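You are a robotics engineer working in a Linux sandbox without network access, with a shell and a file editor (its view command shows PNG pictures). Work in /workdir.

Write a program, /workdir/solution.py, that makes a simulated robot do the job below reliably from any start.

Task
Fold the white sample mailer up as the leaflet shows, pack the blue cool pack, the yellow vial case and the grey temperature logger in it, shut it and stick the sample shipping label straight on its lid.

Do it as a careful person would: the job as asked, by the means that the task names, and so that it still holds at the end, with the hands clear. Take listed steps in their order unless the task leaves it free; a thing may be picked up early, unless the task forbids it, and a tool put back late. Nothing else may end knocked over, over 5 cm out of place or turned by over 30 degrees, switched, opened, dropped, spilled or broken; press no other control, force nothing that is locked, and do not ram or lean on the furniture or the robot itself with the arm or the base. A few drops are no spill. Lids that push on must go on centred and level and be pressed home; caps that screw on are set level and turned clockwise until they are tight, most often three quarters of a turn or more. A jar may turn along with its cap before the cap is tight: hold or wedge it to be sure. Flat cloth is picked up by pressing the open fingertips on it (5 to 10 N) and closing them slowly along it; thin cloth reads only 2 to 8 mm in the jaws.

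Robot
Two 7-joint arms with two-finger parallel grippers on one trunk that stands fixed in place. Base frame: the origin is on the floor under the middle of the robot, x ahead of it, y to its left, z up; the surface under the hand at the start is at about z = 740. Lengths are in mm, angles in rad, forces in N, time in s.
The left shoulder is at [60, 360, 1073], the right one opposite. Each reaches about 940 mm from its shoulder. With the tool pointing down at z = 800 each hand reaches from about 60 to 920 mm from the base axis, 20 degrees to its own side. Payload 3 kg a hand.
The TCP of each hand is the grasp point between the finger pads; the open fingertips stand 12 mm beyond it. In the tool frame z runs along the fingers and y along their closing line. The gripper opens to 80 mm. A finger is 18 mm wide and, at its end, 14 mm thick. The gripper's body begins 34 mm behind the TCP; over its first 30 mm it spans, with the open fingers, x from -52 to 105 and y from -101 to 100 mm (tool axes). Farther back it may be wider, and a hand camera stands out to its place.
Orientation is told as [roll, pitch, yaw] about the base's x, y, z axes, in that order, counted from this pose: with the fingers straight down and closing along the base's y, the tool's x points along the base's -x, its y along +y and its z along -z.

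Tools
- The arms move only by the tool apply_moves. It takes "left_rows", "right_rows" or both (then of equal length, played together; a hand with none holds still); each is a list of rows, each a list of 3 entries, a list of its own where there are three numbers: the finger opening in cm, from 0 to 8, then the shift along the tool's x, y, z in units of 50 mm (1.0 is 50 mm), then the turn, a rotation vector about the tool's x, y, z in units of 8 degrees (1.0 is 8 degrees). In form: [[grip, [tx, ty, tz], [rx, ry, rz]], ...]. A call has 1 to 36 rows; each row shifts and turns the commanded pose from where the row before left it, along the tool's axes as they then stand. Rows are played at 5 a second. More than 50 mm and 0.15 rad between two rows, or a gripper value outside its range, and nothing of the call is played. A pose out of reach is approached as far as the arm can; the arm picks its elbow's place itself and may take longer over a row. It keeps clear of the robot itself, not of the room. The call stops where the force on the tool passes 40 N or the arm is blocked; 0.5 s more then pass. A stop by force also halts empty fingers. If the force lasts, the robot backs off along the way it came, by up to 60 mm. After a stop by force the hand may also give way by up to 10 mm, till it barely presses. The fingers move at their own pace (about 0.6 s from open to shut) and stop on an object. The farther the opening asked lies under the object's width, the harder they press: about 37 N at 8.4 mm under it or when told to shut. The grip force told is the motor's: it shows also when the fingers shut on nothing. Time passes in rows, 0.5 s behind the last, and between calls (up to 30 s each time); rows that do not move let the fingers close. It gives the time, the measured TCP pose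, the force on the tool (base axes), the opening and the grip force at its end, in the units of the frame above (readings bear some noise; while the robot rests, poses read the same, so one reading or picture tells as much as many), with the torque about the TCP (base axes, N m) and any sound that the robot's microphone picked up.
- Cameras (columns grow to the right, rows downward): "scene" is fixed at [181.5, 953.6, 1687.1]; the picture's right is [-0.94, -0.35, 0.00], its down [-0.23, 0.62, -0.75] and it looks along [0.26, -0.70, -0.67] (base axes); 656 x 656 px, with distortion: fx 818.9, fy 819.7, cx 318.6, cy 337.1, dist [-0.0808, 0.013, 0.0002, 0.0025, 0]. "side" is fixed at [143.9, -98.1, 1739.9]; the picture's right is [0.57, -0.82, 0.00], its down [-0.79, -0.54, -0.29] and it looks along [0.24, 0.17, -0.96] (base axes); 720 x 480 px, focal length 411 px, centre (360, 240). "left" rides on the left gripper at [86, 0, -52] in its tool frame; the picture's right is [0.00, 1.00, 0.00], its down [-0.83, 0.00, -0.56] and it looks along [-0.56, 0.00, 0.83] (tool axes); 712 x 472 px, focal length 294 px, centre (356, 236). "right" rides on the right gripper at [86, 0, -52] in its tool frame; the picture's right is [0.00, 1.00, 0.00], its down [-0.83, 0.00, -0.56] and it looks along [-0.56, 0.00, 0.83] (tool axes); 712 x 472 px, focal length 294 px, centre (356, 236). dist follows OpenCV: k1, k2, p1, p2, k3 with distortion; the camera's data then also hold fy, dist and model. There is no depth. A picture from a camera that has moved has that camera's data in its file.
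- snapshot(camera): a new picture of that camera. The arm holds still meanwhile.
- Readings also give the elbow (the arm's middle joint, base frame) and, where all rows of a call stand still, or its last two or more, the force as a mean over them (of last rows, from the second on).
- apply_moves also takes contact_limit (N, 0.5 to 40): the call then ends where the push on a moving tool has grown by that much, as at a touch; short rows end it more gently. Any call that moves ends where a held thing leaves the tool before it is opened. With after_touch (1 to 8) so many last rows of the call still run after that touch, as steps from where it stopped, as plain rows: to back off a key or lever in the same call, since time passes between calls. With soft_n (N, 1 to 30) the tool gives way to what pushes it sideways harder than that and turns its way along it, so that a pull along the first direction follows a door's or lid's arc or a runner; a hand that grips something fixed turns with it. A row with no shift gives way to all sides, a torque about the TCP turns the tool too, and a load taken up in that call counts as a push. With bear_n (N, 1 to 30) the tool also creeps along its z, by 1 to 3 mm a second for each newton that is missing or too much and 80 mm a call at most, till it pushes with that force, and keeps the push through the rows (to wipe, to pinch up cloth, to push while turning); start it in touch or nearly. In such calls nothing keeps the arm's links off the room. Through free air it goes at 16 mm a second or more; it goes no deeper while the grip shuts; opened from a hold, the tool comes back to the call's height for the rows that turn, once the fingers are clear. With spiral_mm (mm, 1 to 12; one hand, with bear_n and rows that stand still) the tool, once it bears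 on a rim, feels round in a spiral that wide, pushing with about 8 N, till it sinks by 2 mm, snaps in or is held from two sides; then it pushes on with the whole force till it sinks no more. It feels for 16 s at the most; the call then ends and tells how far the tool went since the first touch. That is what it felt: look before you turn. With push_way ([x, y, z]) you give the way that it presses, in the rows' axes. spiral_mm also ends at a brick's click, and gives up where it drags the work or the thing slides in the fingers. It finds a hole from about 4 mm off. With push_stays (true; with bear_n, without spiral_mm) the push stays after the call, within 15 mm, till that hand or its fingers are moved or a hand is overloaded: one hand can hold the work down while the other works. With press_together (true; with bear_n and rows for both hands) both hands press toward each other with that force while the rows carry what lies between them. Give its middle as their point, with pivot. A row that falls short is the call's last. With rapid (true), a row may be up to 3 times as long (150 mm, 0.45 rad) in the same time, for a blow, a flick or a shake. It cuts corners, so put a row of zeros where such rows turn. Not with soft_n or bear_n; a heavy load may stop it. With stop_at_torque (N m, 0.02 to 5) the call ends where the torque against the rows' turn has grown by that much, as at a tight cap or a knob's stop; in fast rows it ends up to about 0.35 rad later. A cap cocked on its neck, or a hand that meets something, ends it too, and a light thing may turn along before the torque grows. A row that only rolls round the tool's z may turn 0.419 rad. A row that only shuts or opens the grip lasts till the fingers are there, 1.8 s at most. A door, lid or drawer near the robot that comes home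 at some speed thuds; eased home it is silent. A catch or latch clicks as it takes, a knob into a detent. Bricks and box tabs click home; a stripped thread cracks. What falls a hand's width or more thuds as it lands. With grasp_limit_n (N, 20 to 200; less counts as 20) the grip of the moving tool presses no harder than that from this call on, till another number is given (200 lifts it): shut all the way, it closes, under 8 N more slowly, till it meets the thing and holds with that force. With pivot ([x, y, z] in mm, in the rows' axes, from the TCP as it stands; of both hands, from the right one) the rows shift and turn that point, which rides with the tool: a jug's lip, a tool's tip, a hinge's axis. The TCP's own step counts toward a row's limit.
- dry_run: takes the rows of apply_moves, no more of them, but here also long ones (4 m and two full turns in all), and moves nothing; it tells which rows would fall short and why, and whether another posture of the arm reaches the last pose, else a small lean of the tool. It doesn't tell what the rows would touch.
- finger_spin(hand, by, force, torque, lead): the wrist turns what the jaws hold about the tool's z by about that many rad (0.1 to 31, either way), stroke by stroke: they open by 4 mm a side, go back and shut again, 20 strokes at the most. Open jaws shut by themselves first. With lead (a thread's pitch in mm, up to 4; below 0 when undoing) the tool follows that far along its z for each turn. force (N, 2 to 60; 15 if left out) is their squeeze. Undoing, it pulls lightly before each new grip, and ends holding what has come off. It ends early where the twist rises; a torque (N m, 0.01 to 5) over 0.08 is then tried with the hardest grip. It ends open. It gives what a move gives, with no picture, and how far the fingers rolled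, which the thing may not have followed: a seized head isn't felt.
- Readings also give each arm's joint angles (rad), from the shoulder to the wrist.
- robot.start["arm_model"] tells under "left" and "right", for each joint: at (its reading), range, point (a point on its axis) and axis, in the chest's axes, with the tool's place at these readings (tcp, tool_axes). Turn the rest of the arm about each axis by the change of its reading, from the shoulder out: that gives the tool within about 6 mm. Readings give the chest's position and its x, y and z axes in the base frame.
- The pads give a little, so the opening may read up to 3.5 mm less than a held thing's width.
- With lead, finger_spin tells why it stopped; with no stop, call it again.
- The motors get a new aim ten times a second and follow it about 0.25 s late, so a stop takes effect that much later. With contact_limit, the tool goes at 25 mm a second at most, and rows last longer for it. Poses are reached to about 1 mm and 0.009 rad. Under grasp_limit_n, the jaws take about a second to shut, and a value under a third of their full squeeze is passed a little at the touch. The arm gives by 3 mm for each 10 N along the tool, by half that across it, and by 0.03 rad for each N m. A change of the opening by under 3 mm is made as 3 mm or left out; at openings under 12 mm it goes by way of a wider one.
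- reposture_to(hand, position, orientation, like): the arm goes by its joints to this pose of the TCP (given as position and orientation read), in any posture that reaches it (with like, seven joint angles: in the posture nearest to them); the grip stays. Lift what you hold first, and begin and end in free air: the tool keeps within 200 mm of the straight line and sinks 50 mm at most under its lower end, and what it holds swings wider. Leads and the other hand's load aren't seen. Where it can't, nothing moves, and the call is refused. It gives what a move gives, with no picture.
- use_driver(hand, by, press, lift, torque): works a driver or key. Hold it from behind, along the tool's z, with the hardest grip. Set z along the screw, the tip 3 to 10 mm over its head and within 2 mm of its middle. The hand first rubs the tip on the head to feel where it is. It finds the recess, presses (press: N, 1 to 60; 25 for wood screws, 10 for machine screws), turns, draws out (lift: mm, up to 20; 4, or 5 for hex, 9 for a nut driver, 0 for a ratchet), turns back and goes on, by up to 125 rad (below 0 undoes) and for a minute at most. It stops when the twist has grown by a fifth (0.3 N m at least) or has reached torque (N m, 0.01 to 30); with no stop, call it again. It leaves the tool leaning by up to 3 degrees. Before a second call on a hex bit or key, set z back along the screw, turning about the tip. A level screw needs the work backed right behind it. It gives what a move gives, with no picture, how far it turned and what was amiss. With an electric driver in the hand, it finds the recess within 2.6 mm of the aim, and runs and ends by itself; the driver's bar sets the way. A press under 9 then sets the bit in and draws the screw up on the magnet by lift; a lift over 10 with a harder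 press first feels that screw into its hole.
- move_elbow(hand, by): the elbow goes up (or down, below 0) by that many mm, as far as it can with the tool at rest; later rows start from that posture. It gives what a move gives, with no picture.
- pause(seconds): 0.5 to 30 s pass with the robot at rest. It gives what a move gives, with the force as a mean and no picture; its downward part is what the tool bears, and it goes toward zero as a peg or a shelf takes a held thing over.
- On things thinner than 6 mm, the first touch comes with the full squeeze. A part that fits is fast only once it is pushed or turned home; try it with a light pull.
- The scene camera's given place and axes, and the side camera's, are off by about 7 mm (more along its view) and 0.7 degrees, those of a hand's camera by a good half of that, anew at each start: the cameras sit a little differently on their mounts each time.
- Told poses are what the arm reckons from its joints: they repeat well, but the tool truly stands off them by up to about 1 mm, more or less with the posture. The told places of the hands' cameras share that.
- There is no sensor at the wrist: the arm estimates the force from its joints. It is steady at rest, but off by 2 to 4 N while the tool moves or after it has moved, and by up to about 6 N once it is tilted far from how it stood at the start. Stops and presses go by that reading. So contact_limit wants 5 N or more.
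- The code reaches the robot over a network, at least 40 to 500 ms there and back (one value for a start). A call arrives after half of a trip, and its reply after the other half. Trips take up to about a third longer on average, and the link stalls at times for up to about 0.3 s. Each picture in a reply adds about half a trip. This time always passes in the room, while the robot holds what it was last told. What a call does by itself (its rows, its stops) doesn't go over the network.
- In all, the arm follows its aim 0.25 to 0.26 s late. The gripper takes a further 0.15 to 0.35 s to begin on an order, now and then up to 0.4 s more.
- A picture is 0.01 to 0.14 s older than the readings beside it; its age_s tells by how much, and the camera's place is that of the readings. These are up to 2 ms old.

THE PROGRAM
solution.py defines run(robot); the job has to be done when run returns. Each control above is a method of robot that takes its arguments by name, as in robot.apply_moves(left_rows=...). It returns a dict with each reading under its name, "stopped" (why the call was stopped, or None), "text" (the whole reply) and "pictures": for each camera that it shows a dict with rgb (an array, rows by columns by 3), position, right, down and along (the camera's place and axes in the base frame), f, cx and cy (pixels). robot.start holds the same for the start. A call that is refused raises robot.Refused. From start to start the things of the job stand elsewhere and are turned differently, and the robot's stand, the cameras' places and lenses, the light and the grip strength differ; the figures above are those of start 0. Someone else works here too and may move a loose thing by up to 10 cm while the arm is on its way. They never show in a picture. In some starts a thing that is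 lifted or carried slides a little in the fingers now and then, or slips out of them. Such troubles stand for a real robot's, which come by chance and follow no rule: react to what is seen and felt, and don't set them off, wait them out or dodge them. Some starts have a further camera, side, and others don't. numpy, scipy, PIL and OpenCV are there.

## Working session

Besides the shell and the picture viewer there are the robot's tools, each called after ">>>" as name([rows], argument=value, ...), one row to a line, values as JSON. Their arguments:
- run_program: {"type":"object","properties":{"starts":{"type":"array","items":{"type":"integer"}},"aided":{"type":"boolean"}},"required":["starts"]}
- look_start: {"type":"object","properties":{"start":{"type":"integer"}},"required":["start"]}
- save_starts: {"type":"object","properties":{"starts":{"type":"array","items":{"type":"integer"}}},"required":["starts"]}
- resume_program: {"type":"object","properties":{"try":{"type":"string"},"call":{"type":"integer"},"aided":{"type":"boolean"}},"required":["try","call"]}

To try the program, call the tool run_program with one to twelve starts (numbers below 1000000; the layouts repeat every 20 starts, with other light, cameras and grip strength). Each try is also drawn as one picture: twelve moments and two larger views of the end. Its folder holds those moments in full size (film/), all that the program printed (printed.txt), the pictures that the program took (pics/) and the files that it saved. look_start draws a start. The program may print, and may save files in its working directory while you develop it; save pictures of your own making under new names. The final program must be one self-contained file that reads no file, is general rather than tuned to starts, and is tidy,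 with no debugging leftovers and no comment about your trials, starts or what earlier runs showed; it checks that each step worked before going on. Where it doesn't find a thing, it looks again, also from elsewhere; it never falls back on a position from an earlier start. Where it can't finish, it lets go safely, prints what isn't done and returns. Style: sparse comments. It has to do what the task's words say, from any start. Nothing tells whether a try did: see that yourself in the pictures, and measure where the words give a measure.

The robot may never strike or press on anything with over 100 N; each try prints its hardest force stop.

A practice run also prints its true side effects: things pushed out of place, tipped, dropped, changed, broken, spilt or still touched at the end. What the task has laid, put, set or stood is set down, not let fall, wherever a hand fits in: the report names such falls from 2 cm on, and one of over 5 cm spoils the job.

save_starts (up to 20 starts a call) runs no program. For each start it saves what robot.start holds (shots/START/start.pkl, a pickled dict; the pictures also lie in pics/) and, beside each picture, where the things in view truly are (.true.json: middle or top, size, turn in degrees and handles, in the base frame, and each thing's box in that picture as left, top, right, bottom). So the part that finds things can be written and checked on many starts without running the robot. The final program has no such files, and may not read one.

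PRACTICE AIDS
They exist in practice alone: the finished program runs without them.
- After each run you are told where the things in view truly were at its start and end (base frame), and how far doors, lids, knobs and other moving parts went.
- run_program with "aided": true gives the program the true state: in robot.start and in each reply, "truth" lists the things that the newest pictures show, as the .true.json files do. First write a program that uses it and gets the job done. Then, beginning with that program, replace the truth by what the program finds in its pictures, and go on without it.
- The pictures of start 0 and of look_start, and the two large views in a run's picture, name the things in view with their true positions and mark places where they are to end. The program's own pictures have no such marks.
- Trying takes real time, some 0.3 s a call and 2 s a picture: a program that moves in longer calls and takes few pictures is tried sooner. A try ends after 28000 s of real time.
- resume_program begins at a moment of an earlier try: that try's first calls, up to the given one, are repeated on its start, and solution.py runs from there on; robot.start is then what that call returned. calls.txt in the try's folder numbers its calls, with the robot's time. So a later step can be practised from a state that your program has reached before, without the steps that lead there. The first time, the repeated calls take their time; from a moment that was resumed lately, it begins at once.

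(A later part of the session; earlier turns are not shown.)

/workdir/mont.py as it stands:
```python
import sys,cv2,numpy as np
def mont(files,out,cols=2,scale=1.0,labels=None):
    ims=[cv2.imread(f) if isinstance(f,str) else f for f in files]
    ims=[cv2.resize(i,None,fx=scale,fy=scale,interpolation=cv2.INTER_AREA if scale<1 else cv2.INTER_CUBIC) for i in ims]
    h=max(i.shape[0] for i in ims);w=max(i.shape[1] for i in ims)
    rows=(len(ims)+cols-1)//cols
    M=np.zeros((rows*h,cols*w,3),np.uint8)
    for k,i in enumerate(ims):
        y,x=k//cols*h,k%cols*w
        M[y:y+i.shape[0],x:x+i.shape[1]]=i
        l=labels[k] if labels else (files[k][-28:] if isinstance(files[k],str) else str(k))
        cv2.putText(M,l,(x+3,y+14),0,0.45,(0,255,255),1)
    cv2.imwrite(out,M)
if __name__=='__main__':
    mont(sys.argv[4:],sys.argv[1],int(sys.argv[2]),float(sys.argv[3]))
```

View /workdir/v/a.png

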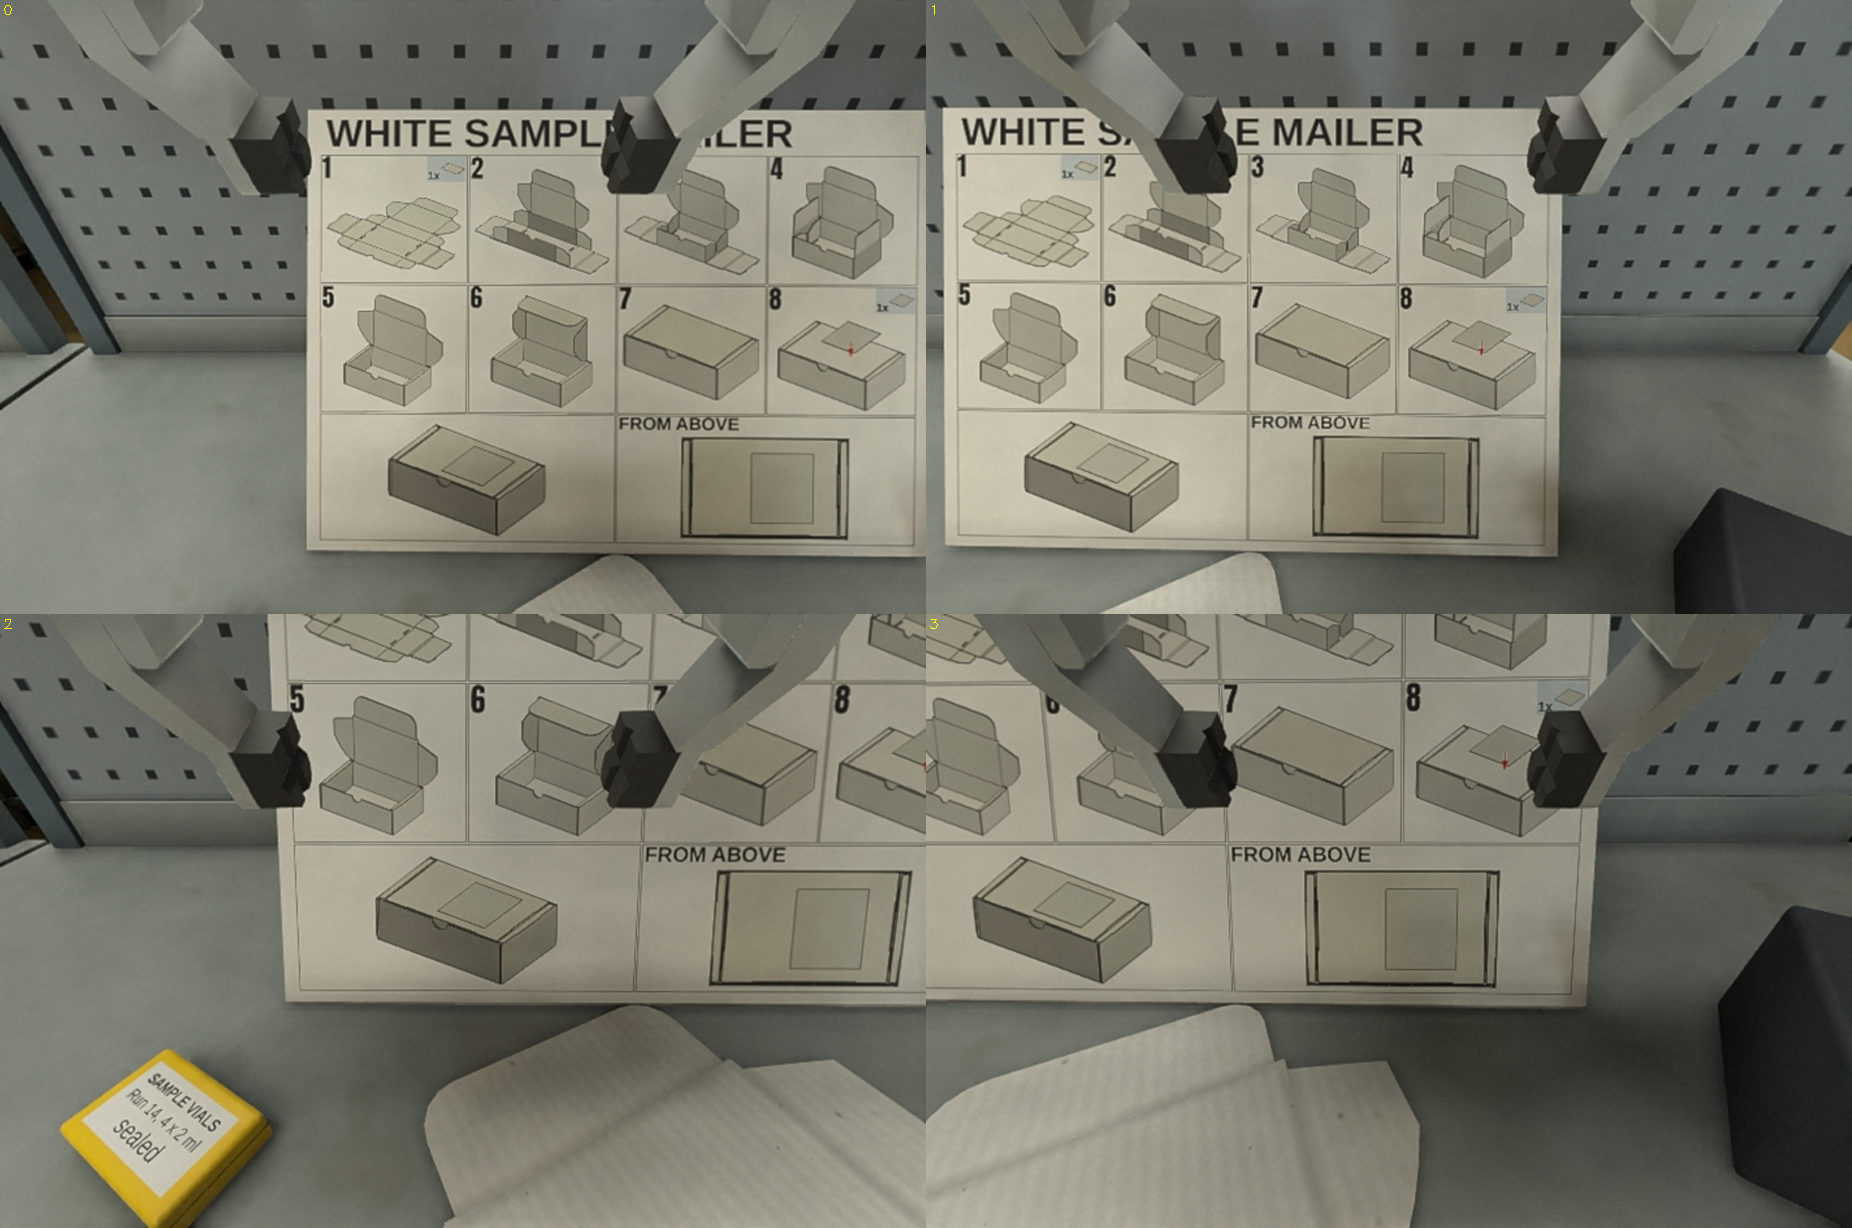

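View /workdir/v/b.png

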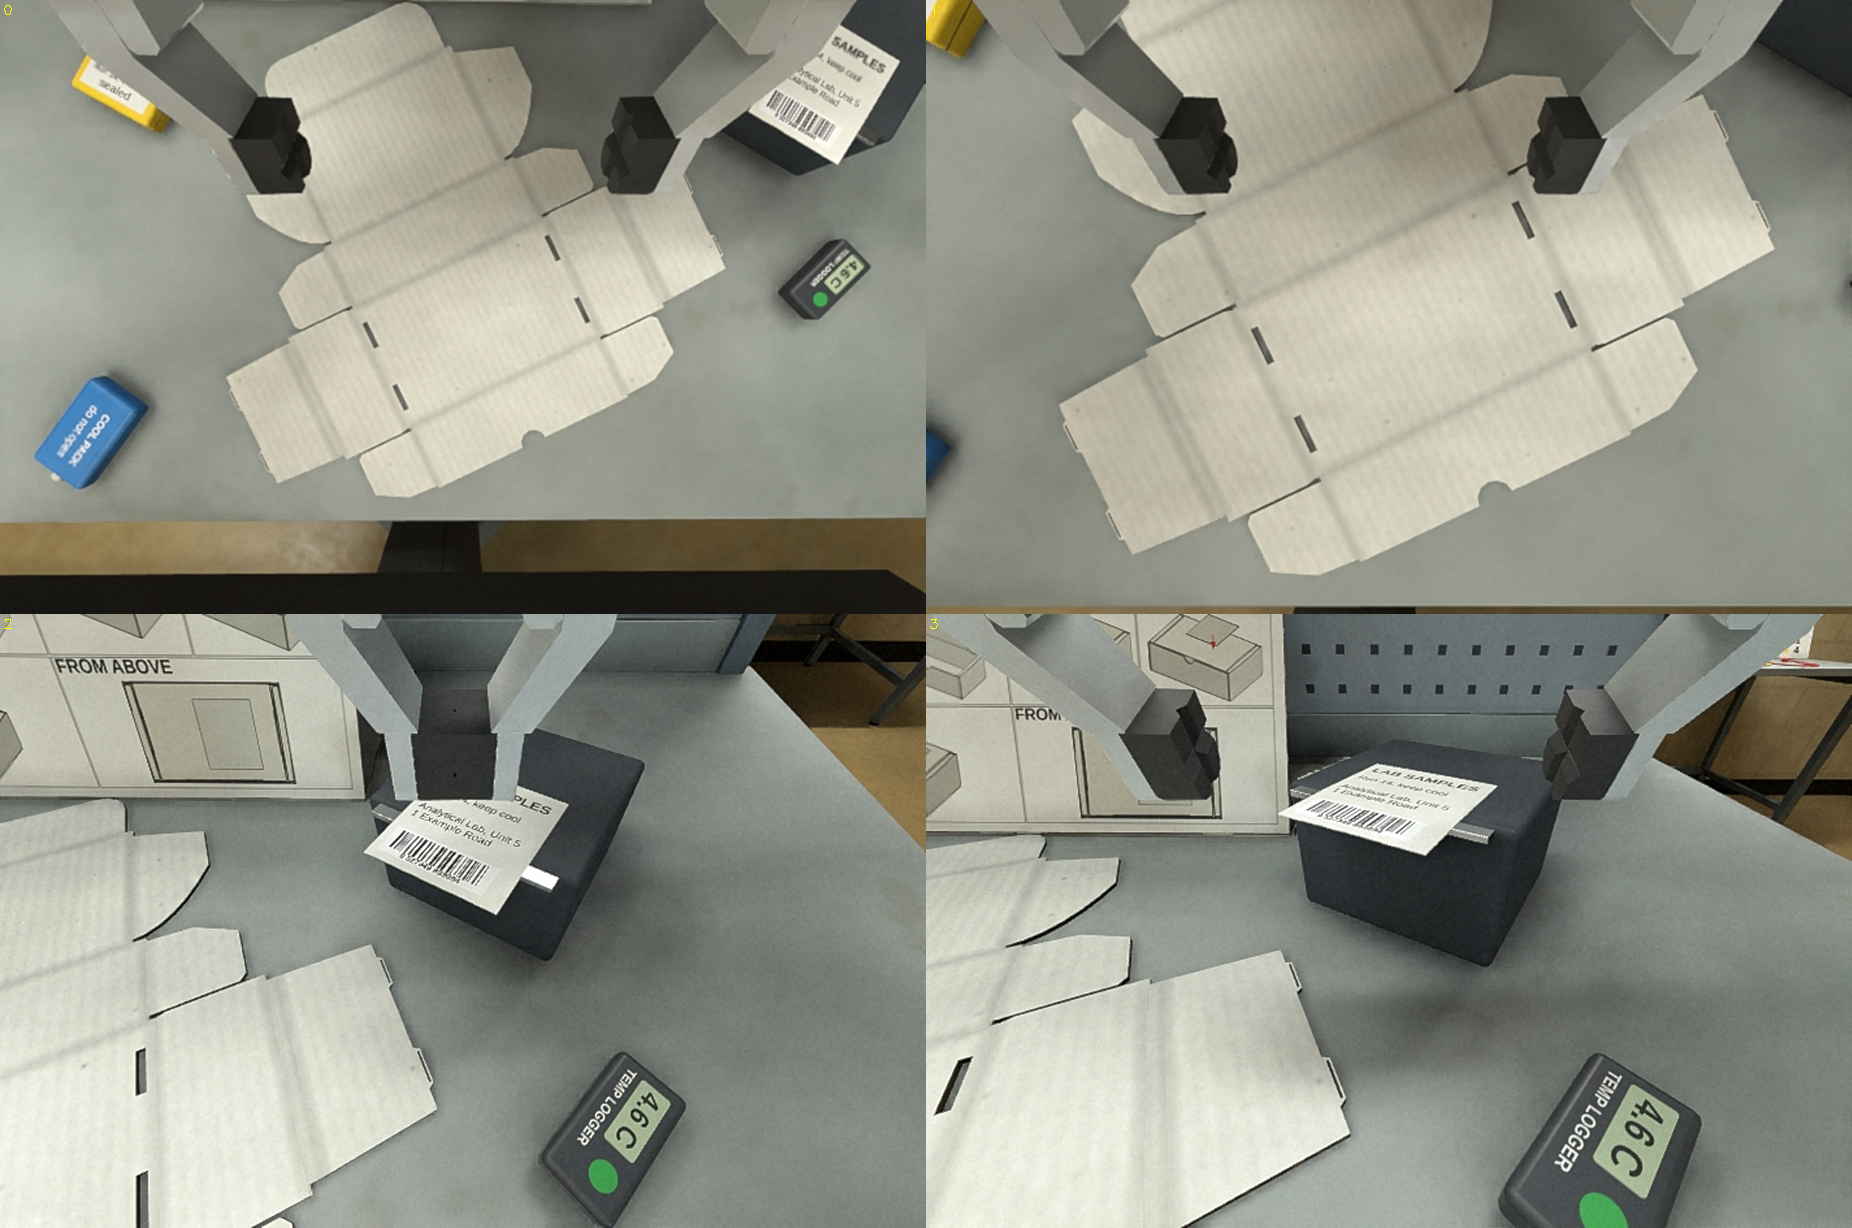

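```bash
cd /workdir; cat > geo.py <<'E'
import json,glob,pickle,numpy as np,cv2,collections
G=collections.defaultdict(lambda:collections.defaultdict(list))
def add(T):
    if 'white sample mailer' not in T: return
    m=T['white sample mailer'];a=np.radians(m['yaw']);c=np.array(m['centre'])
    if 'white sample mailer left lid wing' in T and 'white sample mailer right lid wing' in T:
        d=np.array(T['white sample mailer right lid wing']['centre'])-T['white sample mailer left lid wing']['centre']
    R=np.array([[np.cos(a),np.sin(a),0],[-np.sin(a),np.cos(a),0],[0,0,1]])
    for n,t in T.items():
        if 'pivot' in t:
            G[n]['centre'].append(R@(t['centre']-c));G[n]['pivot'].append(R@(t['pivot']-c));G[n]['axis'].append(R@t['axis'])
            if 'handles' in t: G[n]['h'].append(R@(t['handles'][0]-c))
    if 'label feeder' in T and 'sample shipping label' in T:
        f=T['label feeder'];a=np.radians(f['yaw']);R=np.array([[np.cos(a),np.sin(a),0],[-np.sin(a),np.cos(a),0],[0,0,1]])
        G['label']['c'].append(R@(np.array(T['sample shipping label']['centre'])-f['centre']))
for s in range(20):
    T={}
    for f in glob.glob(f'shots/{s}/pics/*.true.json'):
        for t in json.load(open(f))['things']: T[t['name']]=t
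    add(T)
T={}
for x in json.load(open('runs/003_start7/truth.json')):
    for t in x: T[t['name']]=t
add(T)
np.set_printoptions(precision=1,suppress=True)
for n in sorted(G): print(n.replace('white sample mailer ',''),{k:np.mean(v,0).round(1).tolist() for k,v in G[n].items()},len(list(G[n].values())[0]))
print([k for k in T if 'mailer' not in k or 'leaf' in k], T.get('mailer leaflet'))
# rectify
def rect(f,c,yaw,z,s=3,U=(-240,240),V=(-140,290)):
    cam=json.load(open(f.replace('.png','.json')));im=cv2.imread(f)
    u,v=np.meshgrid(np.arange(U[0],U[1],1/s),np.arange(V[1],V[0],-1/s))
    a=np.radians(yaw)
    P=np.stack([c[0]+u*np.cos(a)-v*np.sin(a),c[1]+u*np.sin(a)+v*np.cos(a),0*u+z],-1)-cam['position']
    d=P@cam['along'];x=cam['cx']+cam['f']*(P@cam['right'])/d;y=cam['cy']+cam['f']*(P@cam['down'])/d
    o=cv2.remap(im,(x-.5).astype('f4'),(y-.5).astype('f4'),cv2.INTER_CUBIC)
    for k in range(U[0],U[1],20):
        cv2.line(o,((k-U[0])*s,0),((k-U[0])*s,8),(0,0,255));cv2.putText(o,str(k),((k-U[0])*s-10,20),0,0.35,(0,0,255))
    for k in range(V[0],V[1],20):
        cv2.line(o,(0,(V[1]-k)*s),(8,(V[1]-k)*s),(0,0,255));cv2.putText(o,str(k),(10,(V[1]-k)*s+4),0,0.35,(0,0,255))
    return o
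a=rect('runs/003_start7/pics/015_left.png',[423,-65],-64.6,743)
cv2.imwrite('v/a.png',a)
E
python3 geo.py
```

```text
label {'c': [-0.0, -43.0, 38.0]} 16
back wall {'centre': [0.1, 85.5, 0.0], 'pivot': [0.0, 56.1, 0.0], 'axis': [1.0, 0.0, 0.0]} 4
front wall {'centre': [0.1, -85.3, 0.0], 'pivot': [-0.0, -56.7, 0.0], 'axis': [-1.0, -0.0, 0.0]} 7
left back ear {'centre': [-115.0, 83.9, 0.0], 'pivot': [-90.0, 86.0, 0.0], 'axis': [-0.0, 1.0, 0.0], 'h': [-134.6, 79.9, 0.0]} 17
left front ear {'centre': [-114.5, -84.7, 0.0], 'pivot': [-89.8, -86.7, 0.0], 'axis': [-0.0, 1.0, 0.0], 'h': [-134.1, -81.0, 0.0]} 9
left inner wall {'centre': [-186.8, -0.6, 0.0], 'pivot': [-158.3, -0.4, 0.0], 'axis': [-0.0, 1.0, 0.0], 'h': [-207.5, -0.6, 0.0]} 17
left lid wing {'centre': [-103.4, 170.0, 0.0], 'pivot': [-82.2, 167.7, 0.0], 'axis': [-0.0, 1.0, 0.0], 'h': [-123.3, 181.7, 0.0]} 15
left outer wall {'centre': [-122.6, -0.5, 0.0], 'pivot': [-93.5, -0.5, 0.0], 'axis': [-0.0, 1.0, 0.0]} 15
left wall top {'centre': [-155.1, -0.5, 0.0], 'pivot': [-151.5, -0.5, 0.0], 'axis': [-0.0, 1.0, 0.0]} 15
lid {'centre': [-0.3, 169.3, 0.0], 'pivot': [-0.0, 114.4, 0.0], 'axis': [1.0, 0.0, 0.0]} 8
right back ear {'centre': [114.6, 84.6, 0.0], 'pivot': [89.7, 86.3, 0.0], 'axis': [0.0, -1.0, 0.0], 'h': [134.0, 80.6, 0.0]} 11
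right front ear {'centre': [114.9, -83.8, 0.0], 'pivot': [90.0, -86.1, 0.0], 'axis': [0.0, -1.0, 0.0], 'h': [134.6, -80.1, 0.0]} 11
right inner wall {'centre': [186.4, 0.2, 0.0], 'pivot': [158.1, 0.1, 0.0], 'axis': [0.0, -1.0, 0.0], 'h': [207.3, 0.2, 0.0]} 19
right lid wing {'centre': [102.7, 170.8, 0.0], 'pivot': [81.5, 168.1, 0.0], 'axis': [0.0, -1.0, 0.0], 'h': [122.4, 182.5, 0.0]} 10
right outer wall {'centre': [122.4, -0.0, 0.0], 'pivot': [93.3, 0.1, 0.0], 'axis': [0.0, -1.0, 0.0]} 16
right wall top {'centre': [154.9, 0.1, 0.0], 'pivot': [151.3, 0.1, 0.0], 'axis': [0.0, -1.0, 0.0]} 17
tuck flap {'centre': [-0.1, 249.6, 0.0], 'pivot': [-0.2, 224.1, 0.0], 'axis': [1.0, 0.0, 0.0], 'h': [-0.3, 267.0, 0.0]} 6
['blue cool pack', 'yellow vial case', 'grey temperature logger', 'sample shipping label', 'mailer leaflet', 'label feeder'] {'name': 'mailer leaflet', 'centre': [794.0, -6.0, 873.0], 'size': [420.0, 193.0, 265.0], 'yaw': -91.0, 'tilt': 0, 'foot_top_z': [740.0, 1005.0]}
```

View /workdir/v/a.png

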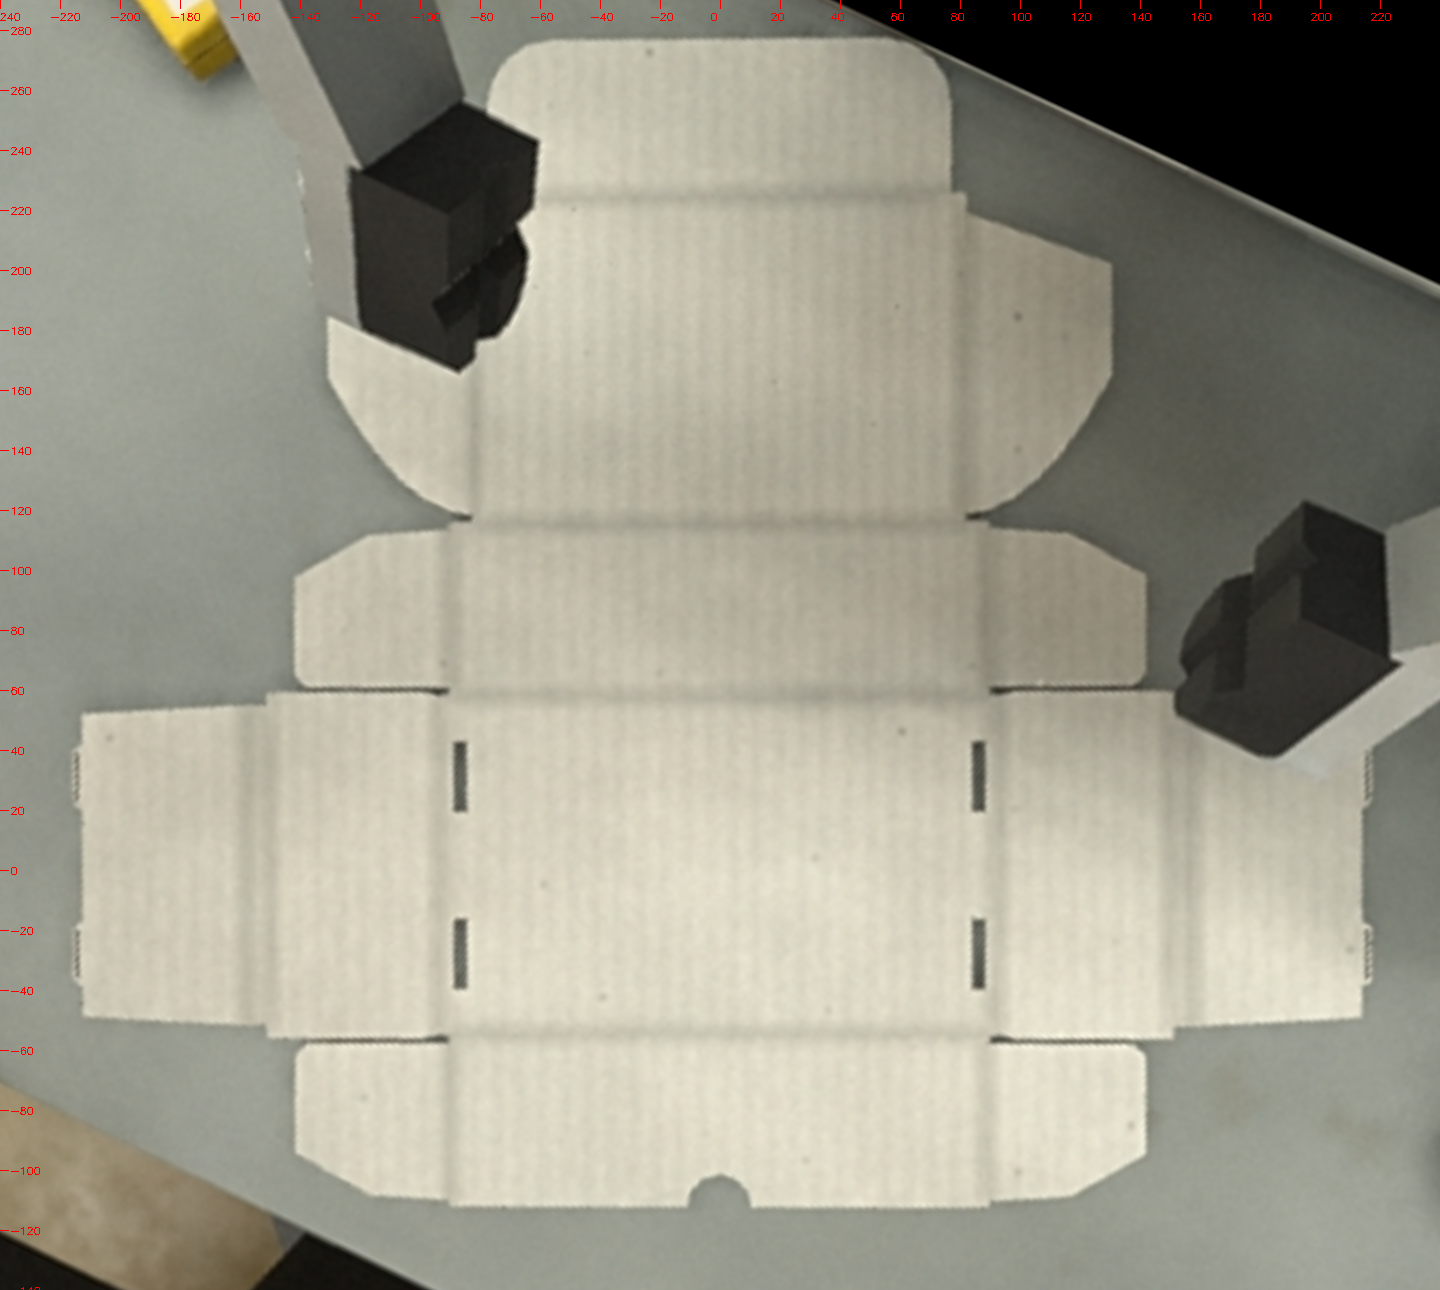

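```bash
cd /workdir; pip list 2>/dev/null | head -30; which gcc g++ cc; cat > lib0.py <<'E'
import numpy as np, json, pickle, time
from scipy.spatial.transform import Rotation as Rot
np.set_printoptions(precision=1,suppress=True,linewidth=200)
R0=np.diag([-1.,1,-1])
A=lambda *a: np.array(a,float)
def unit(v): v=np.asarray(v,float); return v/np.linalg.norm(v)
def rot(axis,deg): return Rot.from_rotvec(unit(axis)*np.radians(deg)).as_matrix()
X,Y,Z=np.eye(3)
def ori(r): return Rot.from_euler('xyz',r).as_matrix()@R0
def tool(cam,lean=0,toward=None):
    """camera heading (deg, in work frame), wrist leaning by lean toward heading"""
    R=rot(Z,cam-180)@R0
    if lean:
        t=np.radians(cam if toward is None else toward)
        R=rot([-np.sin(t),np.cos(t),0],lean)@R
    return R
H=('left','right')
class Bot:
    def __init__(s,robot):
        s.r=robot; s.st=robot.start; s.o=A(0,0,0); s.F=np.eye(3)
        s.cmd={h:s.meas(h) for h in H}; s.g={h:s.st[h+'_opening'] for h in H}
        s.T={}; s.upd(s.st); s.t0=time.time(); s.n=0
    def upd(s,st):
        s.fresh=set()
        for t in st.get('truth',[]):
            n=t['name'].replace('white sample mailer ','');s.T[n]=t;s.fresh.add(n)
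    def meas(s,h): return np.array(s.st[h+'_position'],float),ori(s.st[h+'_orientation'])
    def frame(s):
        m=s.T['white sample mailer']; s.o=A(*m['centre'][:2],740); s.F=rot(Z,m['yaw'])
    def here(s,h):
        p,R=s.cmd[h]; return s.F.T@(p-s.o),s.F.T@R
    def at(s,h):
        p,R=s.meas(h); return s.F.T@(p-s.o),s.F.T@R
    def force(s,h): return s.F.T@s.st[h+'_force']
    def move(s,left=None,right=None,v=200,w=35,hold=0,**kw):
        """lists of (p,R,grip) in the work frame, equal length"""
        W={h:x for h,x in zip(H,(left,right)) if x is not None}
        W={h:[x] if isinstance(x,tuple) else x for h,x in W.items()}
        cur={h:s.cmd[h] for h in W}; seq={h:[] for h in W}; g=dict(s.g)
        for k in range(max(len(x) for x in W.values())):
            seg={};n=1
            for h in W:
                wp=W[h][min(k,len(W[h])-1)]
                p=cur[h][0] if wp[0] is None else s.o+s.F@wp[0]
                R=cur[h][1] if len(wp)<2 or wp[1] is None else s.F@wp[1]
                if len(wp)>2: g[h]=wp[2]
                rv=Rot.from_matrix(cur[h][1].T@R).as_rotvec()
                n=max(n,np.ceil(np.linalg.norm(p-cur[h][0])/(v/5)-1e-6),np.ceil(np.degrees(np.linalg.norm(rv))/(w/5)-1e-6))
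                seg[h]=p,R,rv
            for h in W:
                p,R,rv=seg[h]
                for i in range(1,int(n)+1):
                    seq[h].append((cur[h][0]+(p-cur[h][0])*i/n,cur[h][1]@Rot.from_rotvec(rv*i/n).as_matrix(),g[h]))
                cur[h]=p,R
        for h in W: seq[h]+=[seq[h][-1]]*hold
        N=len(seq[h])
        for a in range(0,N,36):
            rows={}
            for h in W:
                p,R=s.cmd[h];rr=[]
                for q,Q,gg in seq[h][a:a+36]:
                    rr.append([float(np.clip(gg/10,0,8)),list(R.T@(q-p)/50),list(Rot.from_matrix(R.T@Q).as_rotvec()/np.radians(8))]);p,R=q,Q
                rows[h+'_rows']=rr;s.cmd[h]=p,R;s.g[h]=gg
            s.st=s.r.apply_moves(**rows,**kw);s.upd(s.st);s.n+=1
            txt=[l for l in s.st['text'].split('\n') if not l.startswith(('clock','left_','right_','chest','left joints allow','right joints allow'))]
            if txt: print('  !',txt)
            if s.st['stopped'] or 'bear_n' in kw:
                for h in W: s.cmd[h]=s.meas(h)
            if s.st['stopped']: break
        return s.st['stopped']
    def show(s,tag='',names=None):
        o=f"[{s.n} t={s.st['clock']:.0f} {tag}]"
        for h in H:
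            p,R=s.at(h);c,C=s.here(h)
            o+=f" {h[0]} {p} e{p-c} {np.degrees(Rot.from_matrix(R@C.T).magnitude()):.1f}° F{s.force(h)}"
        m=s.T.get('white sample mailer')
        if m: o+=f" | box {s.F.T@(m['centre']-s.o)} y{m['yaw']} t{m['tilt']} "
        ab=lambda n:''.join(w[0] for w in n.split())
        o+=' '.join(f"{ab(n)}={t['now']:.0f}" for n,t in sorted(s.T.items()) if 'now' in t and n in s.fresh and abs(t['now'])>0.9)
        print(o)
    def snap(s,c):
        r=s.r.snapshot(camera=c);s.upd(r);s.n+=1;return r['pictures'][c]
    def pause(s,t):
        s.st=s.r.pause(seconds=t);s.upd(s.st);s.n+=1
def tip(q,R,x=0,y=0,z=12): return A(*q)-R@A(x,y,z)
E
cat > e1.py <<'E'
def run(robot):
    b=Bot(robot);b.frame()
    RL=tool(180,20);RR=tool(-90)
    b.move(left=(A(-100,20,120),RL,0),right=(A(60,-135,120),RR,0));b.show()
    b.snap('left');b.snap('right');b.snap('side');b.snap('scene')
    b.move(left=(tip((-60,20,12),RL,x=9),RL),right=(A(60,-135,22),RR));b.show()
    b.move(right=(A(60,-135,8),RR),v=10,contact_limit=5);b.show('touch')
    b.move(right=(None,),hold=3);b.show('still')
    b.pause(1);b.show('pause')
    p=b.here('right')[0]
    b.move(right=(p+A(0,0,-1),),hold=3);b.show('-1')
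    b.move(right=(None,),hold=3);b.show('still')
    for z in (12,12.5,13,13.5):
        b.move(right=(A(60,-135,z),),hold=3);b.show(z)
    b.move(right=(A(60,-135,12.5),),hold=3);b.show(z)
    b.move(left=(tip((-60,20,0),RL,x=9),RL),v=15,hold=3);b.show('hold')
    b.snap('side')
    for v in (-126,-124,-123,-122,-121):
        b.move(right=(A(60,v,12.5),),v=20,hold=3);b.show(v)
    for a in (2,5,10,20,30,45,60):
        t=np.radians(a)
        b.move(right=(A(60,-56.5-55.5*np.cos(t)-9,12.5+57*np.sin(t)*(1 if a<25 else 0.6)),),v=20,hold=2);b.snap('right');b.show(a)
    b.move(right=(A(60,-140,40),),v=50,hold=2);b.snap('right');b.show('rel')
    b.pause(5);b.show('5s')
    print(time.time()-b.t0)
E
cat lib0.py e1.py > solution.py
```

```text
which: no gcc in (/usr/local/sbin:/usr/local/bin:/usr/sbin:/usr/bin:/sbin:/bin)
which: no g++ in (/usr/local/sbin:/usr/local/bin:/usr/sbin:/usr/bin:/sbin:/bin)
which: no cc in (/usr/local/sbin:/usr/local/bin:/usr/sbin:/usr/bin:/sbin:/bin)
```

>>> run_program(starts=[17], aided=true)

```text
start 17: the program ran to its end; ended at 52 s after 40 calls; force stops 0; side effects: wm box is still touched; picture: runs/004_start17/film.png
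truly, at the start (base frame, mm): white sample mailer middle [437.0, 33.0, 741.0], turned -90.0 degrees; blue cool pack middle [693.0, 344.0, 748.0], turned 105.0 degrees; white sample mailer inside top [441.0, 33.0, 743.0], turned -90.0 degrees; yellow vial case middle [604.0, 224.0, 749.0], turned 27.0 degrees; grey temperature logger middle [412.0, -343.0, 748.0], turned 36.0 degrees; sample shipping label middle [666.0, -287.0, 815.0], turned -73.0 degrees; white sample mailer right inner wall middle [437.0, -153.0, 741.0], turned to 0.0 degrees (shut 90.0, open 0.0); white sample mailer right wall top middle [437.0, -121.0, 741.0], turned to 0.0 degrees (shut 90.0, open 0.0); white sample mailer right back ear middle [521.0, -82.0, 741.0], turned to 0.0 degrees (shut 90.0, open 0.0); white sample mailer right outer wall middle [437.0, -89.0, 741.0], turned to -0.0 degrees (shut 90.0, open 0.0); white sample mailer right lid wing middle [608.0, -70.0, 741.0], turned to 0.0 degrees (shut 90.0, open 0.0); label feeder middle [707.0, -274.0, 777.0], turned -73.0 degrees; white sample mailer left back ear middle [522.0, 148.0, 741.0], turned to 0.0 degrees (shut 90.0, open 0.0); white sample mailer left inner wall middle [438.0, 220.0, 741.0], turned to 0.0 degrees (shut 90.0, open 0.0); white sample mailer left wall top middle [438.0, 188.0, 741.0], turned to 0.0 degrees (shut 90.0, open 0.0); white sample mailer left outer wall middle [437.0, 156.0, 741.0], turned to -0.0 degrees (shut 90.0, open 0.0)
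truly, at the end (base frame, mm): white sample mailer middle [438.0, 33.0, 741.0], turned -90.0 degrees; blue cool pack middle [693.0, 344.0, 748.0], turned 105.0 degrees; white sample mailer inside top [442.0, 33.0, 743.0], turned -90.0 degrees; yellow vial case middle [604.0, 224.0, 749.0], turned 27.0 degrees; grey temperature logger middle [412.0, -343.0, 748.0], turned 36.0 degrees; sample shipping label middle [666.0, -287.0, 815.0], turned -73.0 degrees; white sample mailer left outer wall middle [437.0, 156.0, 742.0], turned to 0.0 degrees (shut 90.0, open 0.0); white sample mailer back wall middle [524.0, 34.0, 741.0], turned to 0.0 degrees (shut 90.0, open 0.0); white sample mailer right front ear middle [355.0, -82.0, 742.0], turned to 0.0 degrees (shut 90.0, open 0.0); white sample mailer left back ear middle [522.0, 149.0, 742.0], turned to 0.0 degrees (shut 90.0, open 0.0); white sample mailer front wall middle [353.0, 33.0, 742.0], turned to 0.2 degrees (shut 90.0, open 0.0); white sample mailer left wall top middle [437.0, 188.0, 742.0], turned to -0.0 degrees (shut 90.0, open 0.0); white sample mailer left front ear middle [353.0, 148.0, 742.0], turned to 0.0 degrees (shut 90.0, open 0.0); white sample mailer left inner wall middle [437.0, 220.0, 742.0], turned to -0.0 degrees (shut 90.0, open 0.0); white sample mailer left lid wing middle [608.0, 138.0, 742.0], turned to 0.0 degrees (shut 90.0, open 0.0); white sample mailer right outer wall middle [439.0, -89.0, 741.0], turned to -0.0 degrees (shut 90.0, open 0.0)
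truly, parts that move: white sample mailer right inner wall turns from 90 (shut) to 0 (open) degrees: 0 at the start, 0 to 0 on the way, 0 at the end; white sample mailer right wall top turns from 90 (shut) to 0 (open) degrees: 0 at the start, 0 to 0 on the way, -0 at the end; white sample mailer right back ear turns from 90 (shut) to 0 (open) degrees: 0 at the start, 0 to 0 on the way, 0 at the end; white sample mailer right outer wall turns from 90 (shut) to 0 (open) degrees: -0 at the start, -0 to -0 on the way, -0 at the end; white sample mailer right lid wing turns from 90 (shut) to 0 (open) degrees: 0 at the start, 0 to 0 on the way, 0 at the end; white sample mailer left back ear turns from 90 (shut) to 0 (open) degrees: 0 at the start, 0 to 0 on the way, 0 at the end; white sample mailer left inner wall turns from 90 (shut) to 0 (open) degrees: 0 at the start, 0 to 0 on the way, -0 at the end; white sample mailer left wall top turns from 90 (shut) to 0 (open) degrees: 0 at the start, 0 to 0 on the way, -0 at the end
 e[ 0.3  0.3 -0.6] 0.1° F[ 0.7 -0.6 -1.8] | box [0. 0. 1.] y-90.0 t0 
[19 t=25 -126] l [-56.2  20.   17.5] e[-0.6  0.   3.1] 0.2° F[-3.4 -1.8  7.7] r [  60.3 -126.5   12. ] e[ 0.3 -0.5 -0.5] 0.1° F[ 0.6 -0.6 -0.2] | box [0. 0. 1.] y-90.0 t0 
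[20 t=27 -124] l [-56.2  20.   17.5] e[-0.6  0.   3.1] 0.2° F[-3.4 -1.5  7.6] r [  60.  -124.2   12.2] e[-0.  -0.2 -0.3] 0.1° F[ 1.6 -0.  -0.2] | box [0. 0. 1.] y-90.0 t0 
[21 t=28 -123] l [-56.2  20.   17.5] e[-0.6  0.   3.1] 0.2° F[-3.2 -1.4  7.6] r [  60.2 -122.9   12.3] e[ 0.2  0.1 -0.2] 0.1° F[ 1.3  0.3 -0.3] | box [0. 0. 1.] y-90.0 t0 
[22 t=30 -122] l [-56.2  20.2  17.5] e[-0.6  0.2  3.1] 0.2° F[-3.4 -1.   7.6] r [  60.8 -122.    12.3] e[ 0.8  0.  -0.2] 0.2° F[ 1.5 -1.7  0.5] | box [0. 1. 1.] y-90.0 t0 
[23 t=31 -121] l [-56.3  20.3  17.5] e[-0.7  0.3  3.1] 0.2° F[-3.3 -0.5  7.5] r [  60.1 -121.4   12.4] e[ 0.1 -0.4 -0.1] 0.1° F[ 0.4 -2.1  0.5] | box [0. 1. 1.] y-90.0 t0 
[25 t=33 2] l [-56.3  20.3  17.5] e[-0.7  0.3  3.1] 0.2° F[-3.3 -0.6  7.4] r [  60.  -121.4   14.3] e[-0.  -0.4 -0.2] 0.1° F[0.5 0.3 0.4] | box [0. 1. 1.] y-90.0 t0 
[27 t=34 5] l [-56.3  20.3  17.5] e[-0.7  0.3  3.1] 0.2° F[-3.3 -0.9  7.6] r [  60.5 -120.9   17.2] e[ 0.5 -0.1 -0.3] 0.1° F[-0.  -1.5 -0.9] | box [0. 1. 1.] y-90.0 t0 
[29 t=36 10] l [-56.3  20.3  17.5] e[-0.7  0.3  3.1] 0.2° F[-3.2 -0.7  7.5] r [  60.  -120.5   22.1] e[-0.  -0.3 -0.3] 0.1° F[ 1.3  0.6 -0.7] | box [0. 1. 1.] y-90.0 t0 
[31 t=38 20] l [-56.3  20.3  17.5] e[-0.7  0.3  3.1] 0.2° F[-3.3 -0.8  7.6] r [  60.2 -118.    31.9] e[ 0.2 -0.3 -0.1] 0.1° F[ 0.3  0.3 -0.7] | box [0. 1. 1.] y-90.0 t0 
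[33 t=40 30] l [-56.3  20.3  17.5] e[-0.7  0.3  3.1] 0.2° F[-3.3 -0.8  7.3] r [  60.1 -114.    29.7] e[ 0.1 -0.4  0.1] 0.1° F[ 1.6 -0.6 -0.4] | box [0. 1. 1.] y-90.0 t0 
[35 t=42 45] l [-56.3  20.4  17.5] e[-0.7  0.4  3.1] 0.2° F[-3.2 -0.3  6.8] r [  60.4 -105.6   36.7] e[ 0.4 -0.9  0. ] 0.1° F[ 2.2 -0.2 -0.8] | box [0. 1. 1.] y-90.0 t0 
[37 t=44 60] l [-56.3  20.4  17.5] e[-0.7  0.4  3.1] 0.2° F[-3.2 -0.7  7.5] r [ 60.  -93.7  42.3] e[-0.  -0.4  0.2] 0.1° F[ 1.5 -0.3 -2. ] | box [0. 1. 1.] y-90.0 t0 
[39 t=46 rel] l [-56.3  20.4  17.5] e[-0.7  0.4  3.1] 0.2° F[-3.2 -0.5  7.4] r [  60.3 -140.9   40.1] e[ 0.3 -0.9  0.1] 0.1° F[-0.6 -0.1  0. ] | box [0. 1. 1.] y-90.0 t0 
[40 t=52 5s] l [-56.3  20.4  17.5] e[-0.7  0.4  3.1] 0.2° F[-3.3 -0.6  7.5] r [  60.3 -140.9   40.1] e[ 0.3 -0.9  0.1] 0.1° F[-0.6 -0.1  0. ] | box [0. 1. 1.] y-90.0 t0 
55.97999167442322
```

```bash
cd /workdir; cat $(ls -d runs/* | tail -1)/printed.txt
```

```text
[1 t=4 ] l [-99.8  20.1 120.5] e[0.2 0.1 0.5] 0.4° F[-0.1 -1.5  0.6] r [  60.4 -134.8  119.7] e[ 0.4  0.2 -0.3] 0.2° F[ 1.6 -0.3 -0.5] | box [0. 0. 1.] y-90.0 t0 
[6 t=6 ] l [-55.9  20.2  25.9] e[-0.3  0.2 -0.5] 0.2° F[-1.5 -0.7 -0.4] r [  59.8 -135.2   21.6] e[-0.2 -0.2 -0.4] 0.1° F[ 1.3 -2.2  1.4] | box [0. 0. 1.] y-90.0 t0 
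[7 t=8 touch] l [-56.4  20.   25.9] e[-0.8  0.  -0.5] 0.1° F[-0.9 -0.8 -2.1] r [  60.3 -134.6    7.3] e[ 0.3  0.4 -0.7] 0.1° F[-0.2  0.1 -0.4] | box [0. 0. 1.] y-90.0 t0 
[8 t=9 still] l [-56.4  20.1  25.9] e[-0.8  0.1 -0.5] 0.1° F[-1.  -0.9 -2.2] r [  60.2 -134.6    7.5] e[ 0.2  0.4 -0.5] 0.1° F[-0.2  0.2 -0.4] | box [0. 0. 1.] y-90.0 t0 
[9 t=11 pause] l [-56.4  20.   25.9] e[-0.8  0.  -0.5] 0.1° F[-1.  -0.8 -2.2] r [  60.2 -134.6    7.5] e[ 0.2  0.4 -0.5] 0.1° F[-0.2  0.2 -0.4] | box [0. 0. 1.] y-90.0 t0 
[10 t=12 -1] l [-56.4  20.1  25.9] e[-0.8  0.1 -0.5] 0.1° F[-0.9 -0.8 -2. ] r [  60.2 -134.7    6.5] e[ 0.2  0.3 -0.5] 0.1° F[-0.5 -0.2 -0.5] | box [0. 0. 1.] y-90.0 t0 
[11 t=14 still] l [-56.4  20.1  25.9] e[-0.8  0.1 -0.5] 0.1° F[-0.9 -0.8 -2. ] r [  60.2 -134.7    6.5] e[ 0.2  0.3 -0.5] 0.1° F[-0.5 -0.2 -0.5] | box [0. 0. 1.] y-90.0 t0 
[12 t=15 12] l [-56.4  20.1  25.9] e[-0.8  0.1 -0.5] 0.1° F[-1.  -0.8 -2. ] r [  60.2 -134.6   11.9] e[ 0.2  0.4 -0.1] 0.1° F[ 1.4 -0.6 -1.4] | box [0. 0. 1.] y-90.0 t0 
[13 t=17 12.5] l [-56.4  20.1  25.9] e[-0.8  0.1 -0.5] 0.1° F[-1.1 -0.9 -2.2] r [  60.2 -134.6   11.9] e[ 0.2  0.4 -0.6] 0.1° F[ 1.5 -0.7 -1.5] | box [0. 0. 1.] y-90.0 t0 
[14 t=18 13] l [-56.4  20.1  25.9] e[-0.8  0.1 -0.5] 0.1° F[-1. -1. -2.] r [  60.4 -134.5   12.9] e[ 0.4  0.5 -0.1] 0.1° F[ 0.7 -0.1 -1.3] | box [0. 0. 1.] y-90.0 t0 
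[15 t=20 13.5] l [-56.4  20.1  25.9] e[-0.8  0.1 -0.5] 0.1° F[-1.1 -1.1 -2.1] r [  60.4 -134.5   12.9] e[ 0.4  0.5 -0.6] 0.1° F[ 0.7 -0.1 -1.4] | box [0. 0. 1.] y-90.0 t0 
[16 t=21 13.5] l [-56.4  20.1  25.9] e[-0.8  0.1 -0.5] 0.1° F[-0.9 -0.9 -2.1] r [  60.2 -134.6   11.9] e[ 0.2  0.4 -0.6] 0.1° F[ 0.7 -0.6 -1.8] | box [0. 0. 1.] y-90.0 t0 
[17 t=23 hold] l [-56.2  20.   17.5] e[-0.6  0.   3.1] 0.2° F[-3.2 -1.7  7.6] r [  60.3 -134.7   11.9] e[ 0.3  0.3 -0.6] 0.1° F[ 0.7 -0.6 -1.8] | box [0. 0. 1.] y-90.0 t0 
[19 t=25 -126] l [-56.2  20.   17.5] e[-0.6  0.   3.1] 0.2° F[-3.4 -1.8  7.7] r [  60.3 -126.5   12. ] e[ 0.3 -0.5 -0.5] 0.1° F[ 0.6 -0.6 -0.2] | box [0. 0. 1.] y-90.0 t0 
[20 t=27 -124] l [-56.2  20.   17.5] e[-0.6  0.   3.1] 0.2° F[-3.4 -1.5  7.6] r [  60.  -124.2   12.2] e[-0.  -0.2 -0.3] 0.1° F[ 1.6 -0.  -0.2] | box [0. 0. 1.] y-90.0 t0 
[21 t=28 -123] l [-56.2  20.   17.5] e[-0.6  0.   3.1] 0.2° F[-3.2 -1.4  7.6] r [  60.2 -122.9   12.3] e[ 0.2  0.1 -0.2] 0.1° F[ 1.3  0.3 -0.3] | box [0. 0. 1.] y-90.0 t0 
[22 t=30 -122] l [-56.2  20.2  17.5] e[-0.6  0.2  3.1] 0.2° F[-3.4 -1.   7.6] r [  60.8 -122.    12.3] e[ 0.8  0.  -0.2] 0.2° F[ 1.5 -1.7  0.5] | box [0. 1. 1.] y-90.0 t0 
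[23 t=31 -121] l [-56.3  20.3  17.5] e[-0.7  0.3  3.1] 0.2° F[-3.3 -0.5  7.5] r [  60.1 -121.4   12.4] e[ 0.1 -0.4 -0.1] 0.1° F[ 0.4 -2.1  0.5] | box [0. 1. 1.] y-90.0 t0 
[25 t=33 2] l [-56.3  20.3  17.5] e[-0.7  0.3  3.1] 0.2° F[-3.3 -0.6  7.4] r [  60.  -121.4   14.3] e[-0.  -0.4 -0.2] 0.1° F[0.5 0.3 0.4] | box [0. 1. 1.] y-90.0 t0 
[27 t=34 5] l [-56.3  20.3  17.5] e[-0.7  0.3  3.1] 0.2° F[-3.3 -0.9  7.6] r [  60.5 -120.9   17.2] e[ 0.5 -0.1 -0.3] 0.1° F[-0.  -1.5 -0.9] | box [0. 1. 1.] y-90.0 t0 
[29 t=36 10] l [-56.3  20.3  17.5] e[-0.7  0.3  3.1] 0.2° F[-3.2 -0.7  7.5] r [  60.  -120.5   22.1] e[-0.  -0.3 -0.3] 0.1° F[ 1.3  0.6 -0.7] | box [0. 1. 1.] y-90.0 t0 
[31 t=38 20] l [-56.3  20.3  17.5] e[-0.7  0.3  3.1] 0.2° F[-3.3 -0.8  7.6] r [  60.2 -118.    31.9] e[ 0.2 -0.3 -0.1] 0.1° F[ 0.3  0.3 -0.7] | box [0. 1. 1.] y-90.0 t0 
[33 t=40 30] l [-56.3  20.3  17.5] e[-0.7  0.3  3.1] 0.2° F[-3.3 -0.8  7.3] r [  60.1 -114.    29.7] e[ 0.1 -0.4  0.1] 0.1° F[ 1.6 -0.6 -0.4] | box [0. 1. 1.] y-90.0 t0 
[35 t=42 45] l [-56.3  20.4  17.5] e[-0.7  0.4  3.1] 0.2° F[-3.2 -0.3  6.8] r [  60.4 -105.6   36.7] e[ 0.4 -0.9  0. ] 0.1° F[ 2.2 -0.2 -0.8] | box [0. 1. 1.] y-90.0 t0 
[37 t=44 60] l [-56.3  20.4  17.5] e[-0.7  0.4  3.1] 0.2° F[-3.2 -0.7  7.5] r [ 60.  -93.7  42.3] e[-0.  -0.4  0.2] 0.1° F[ 1.5 -0.3 -2. ] | box [0. 1. 1.] y-90.0 t0 
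[39 t=46 rel] l [-56.3  20.4  17.5] e[-0.7  0.4  3.1] 0.2° F[-3.2 -0.5  7.4] r [  60.3 -140.9   40.1] e[ 0.3 -0.9  0.1] 0.1° F[-0.6 -0.1  0. ] | box [0. 1. 1.] y-90.0 t0 
[40 t=52 5s] l [-56.3  20.4  17.5] e[-0.7  0.4  3.1] 0.2° F[-3.3 -0.6  7.5] r [  60.3 -140.9   40.1] e[ 0.3 -0.9  0.1] 0.1° F[-0.6 -0.1  0. ] | box [0. 1. 1.] y-90.0 t0 
55.97999167442322
```

```bash
cd /workdir/runs/004_start17/pics; ls *.png; python3 /workdir/mont.py /workdir/v/a.png 3 0.85 $(ls *.png | sed -n '5,12p;14p')
```

```text
000_left.png
000_right.png
000_scene.png
000_side.png
002_left.png
003_right.png
004_side.png
005_scene.png
021_side.png
029_right.png
032_right.png
034_right.png
036_right.png
039_right.png
041_right.png
043_right.png
046_right.png
```

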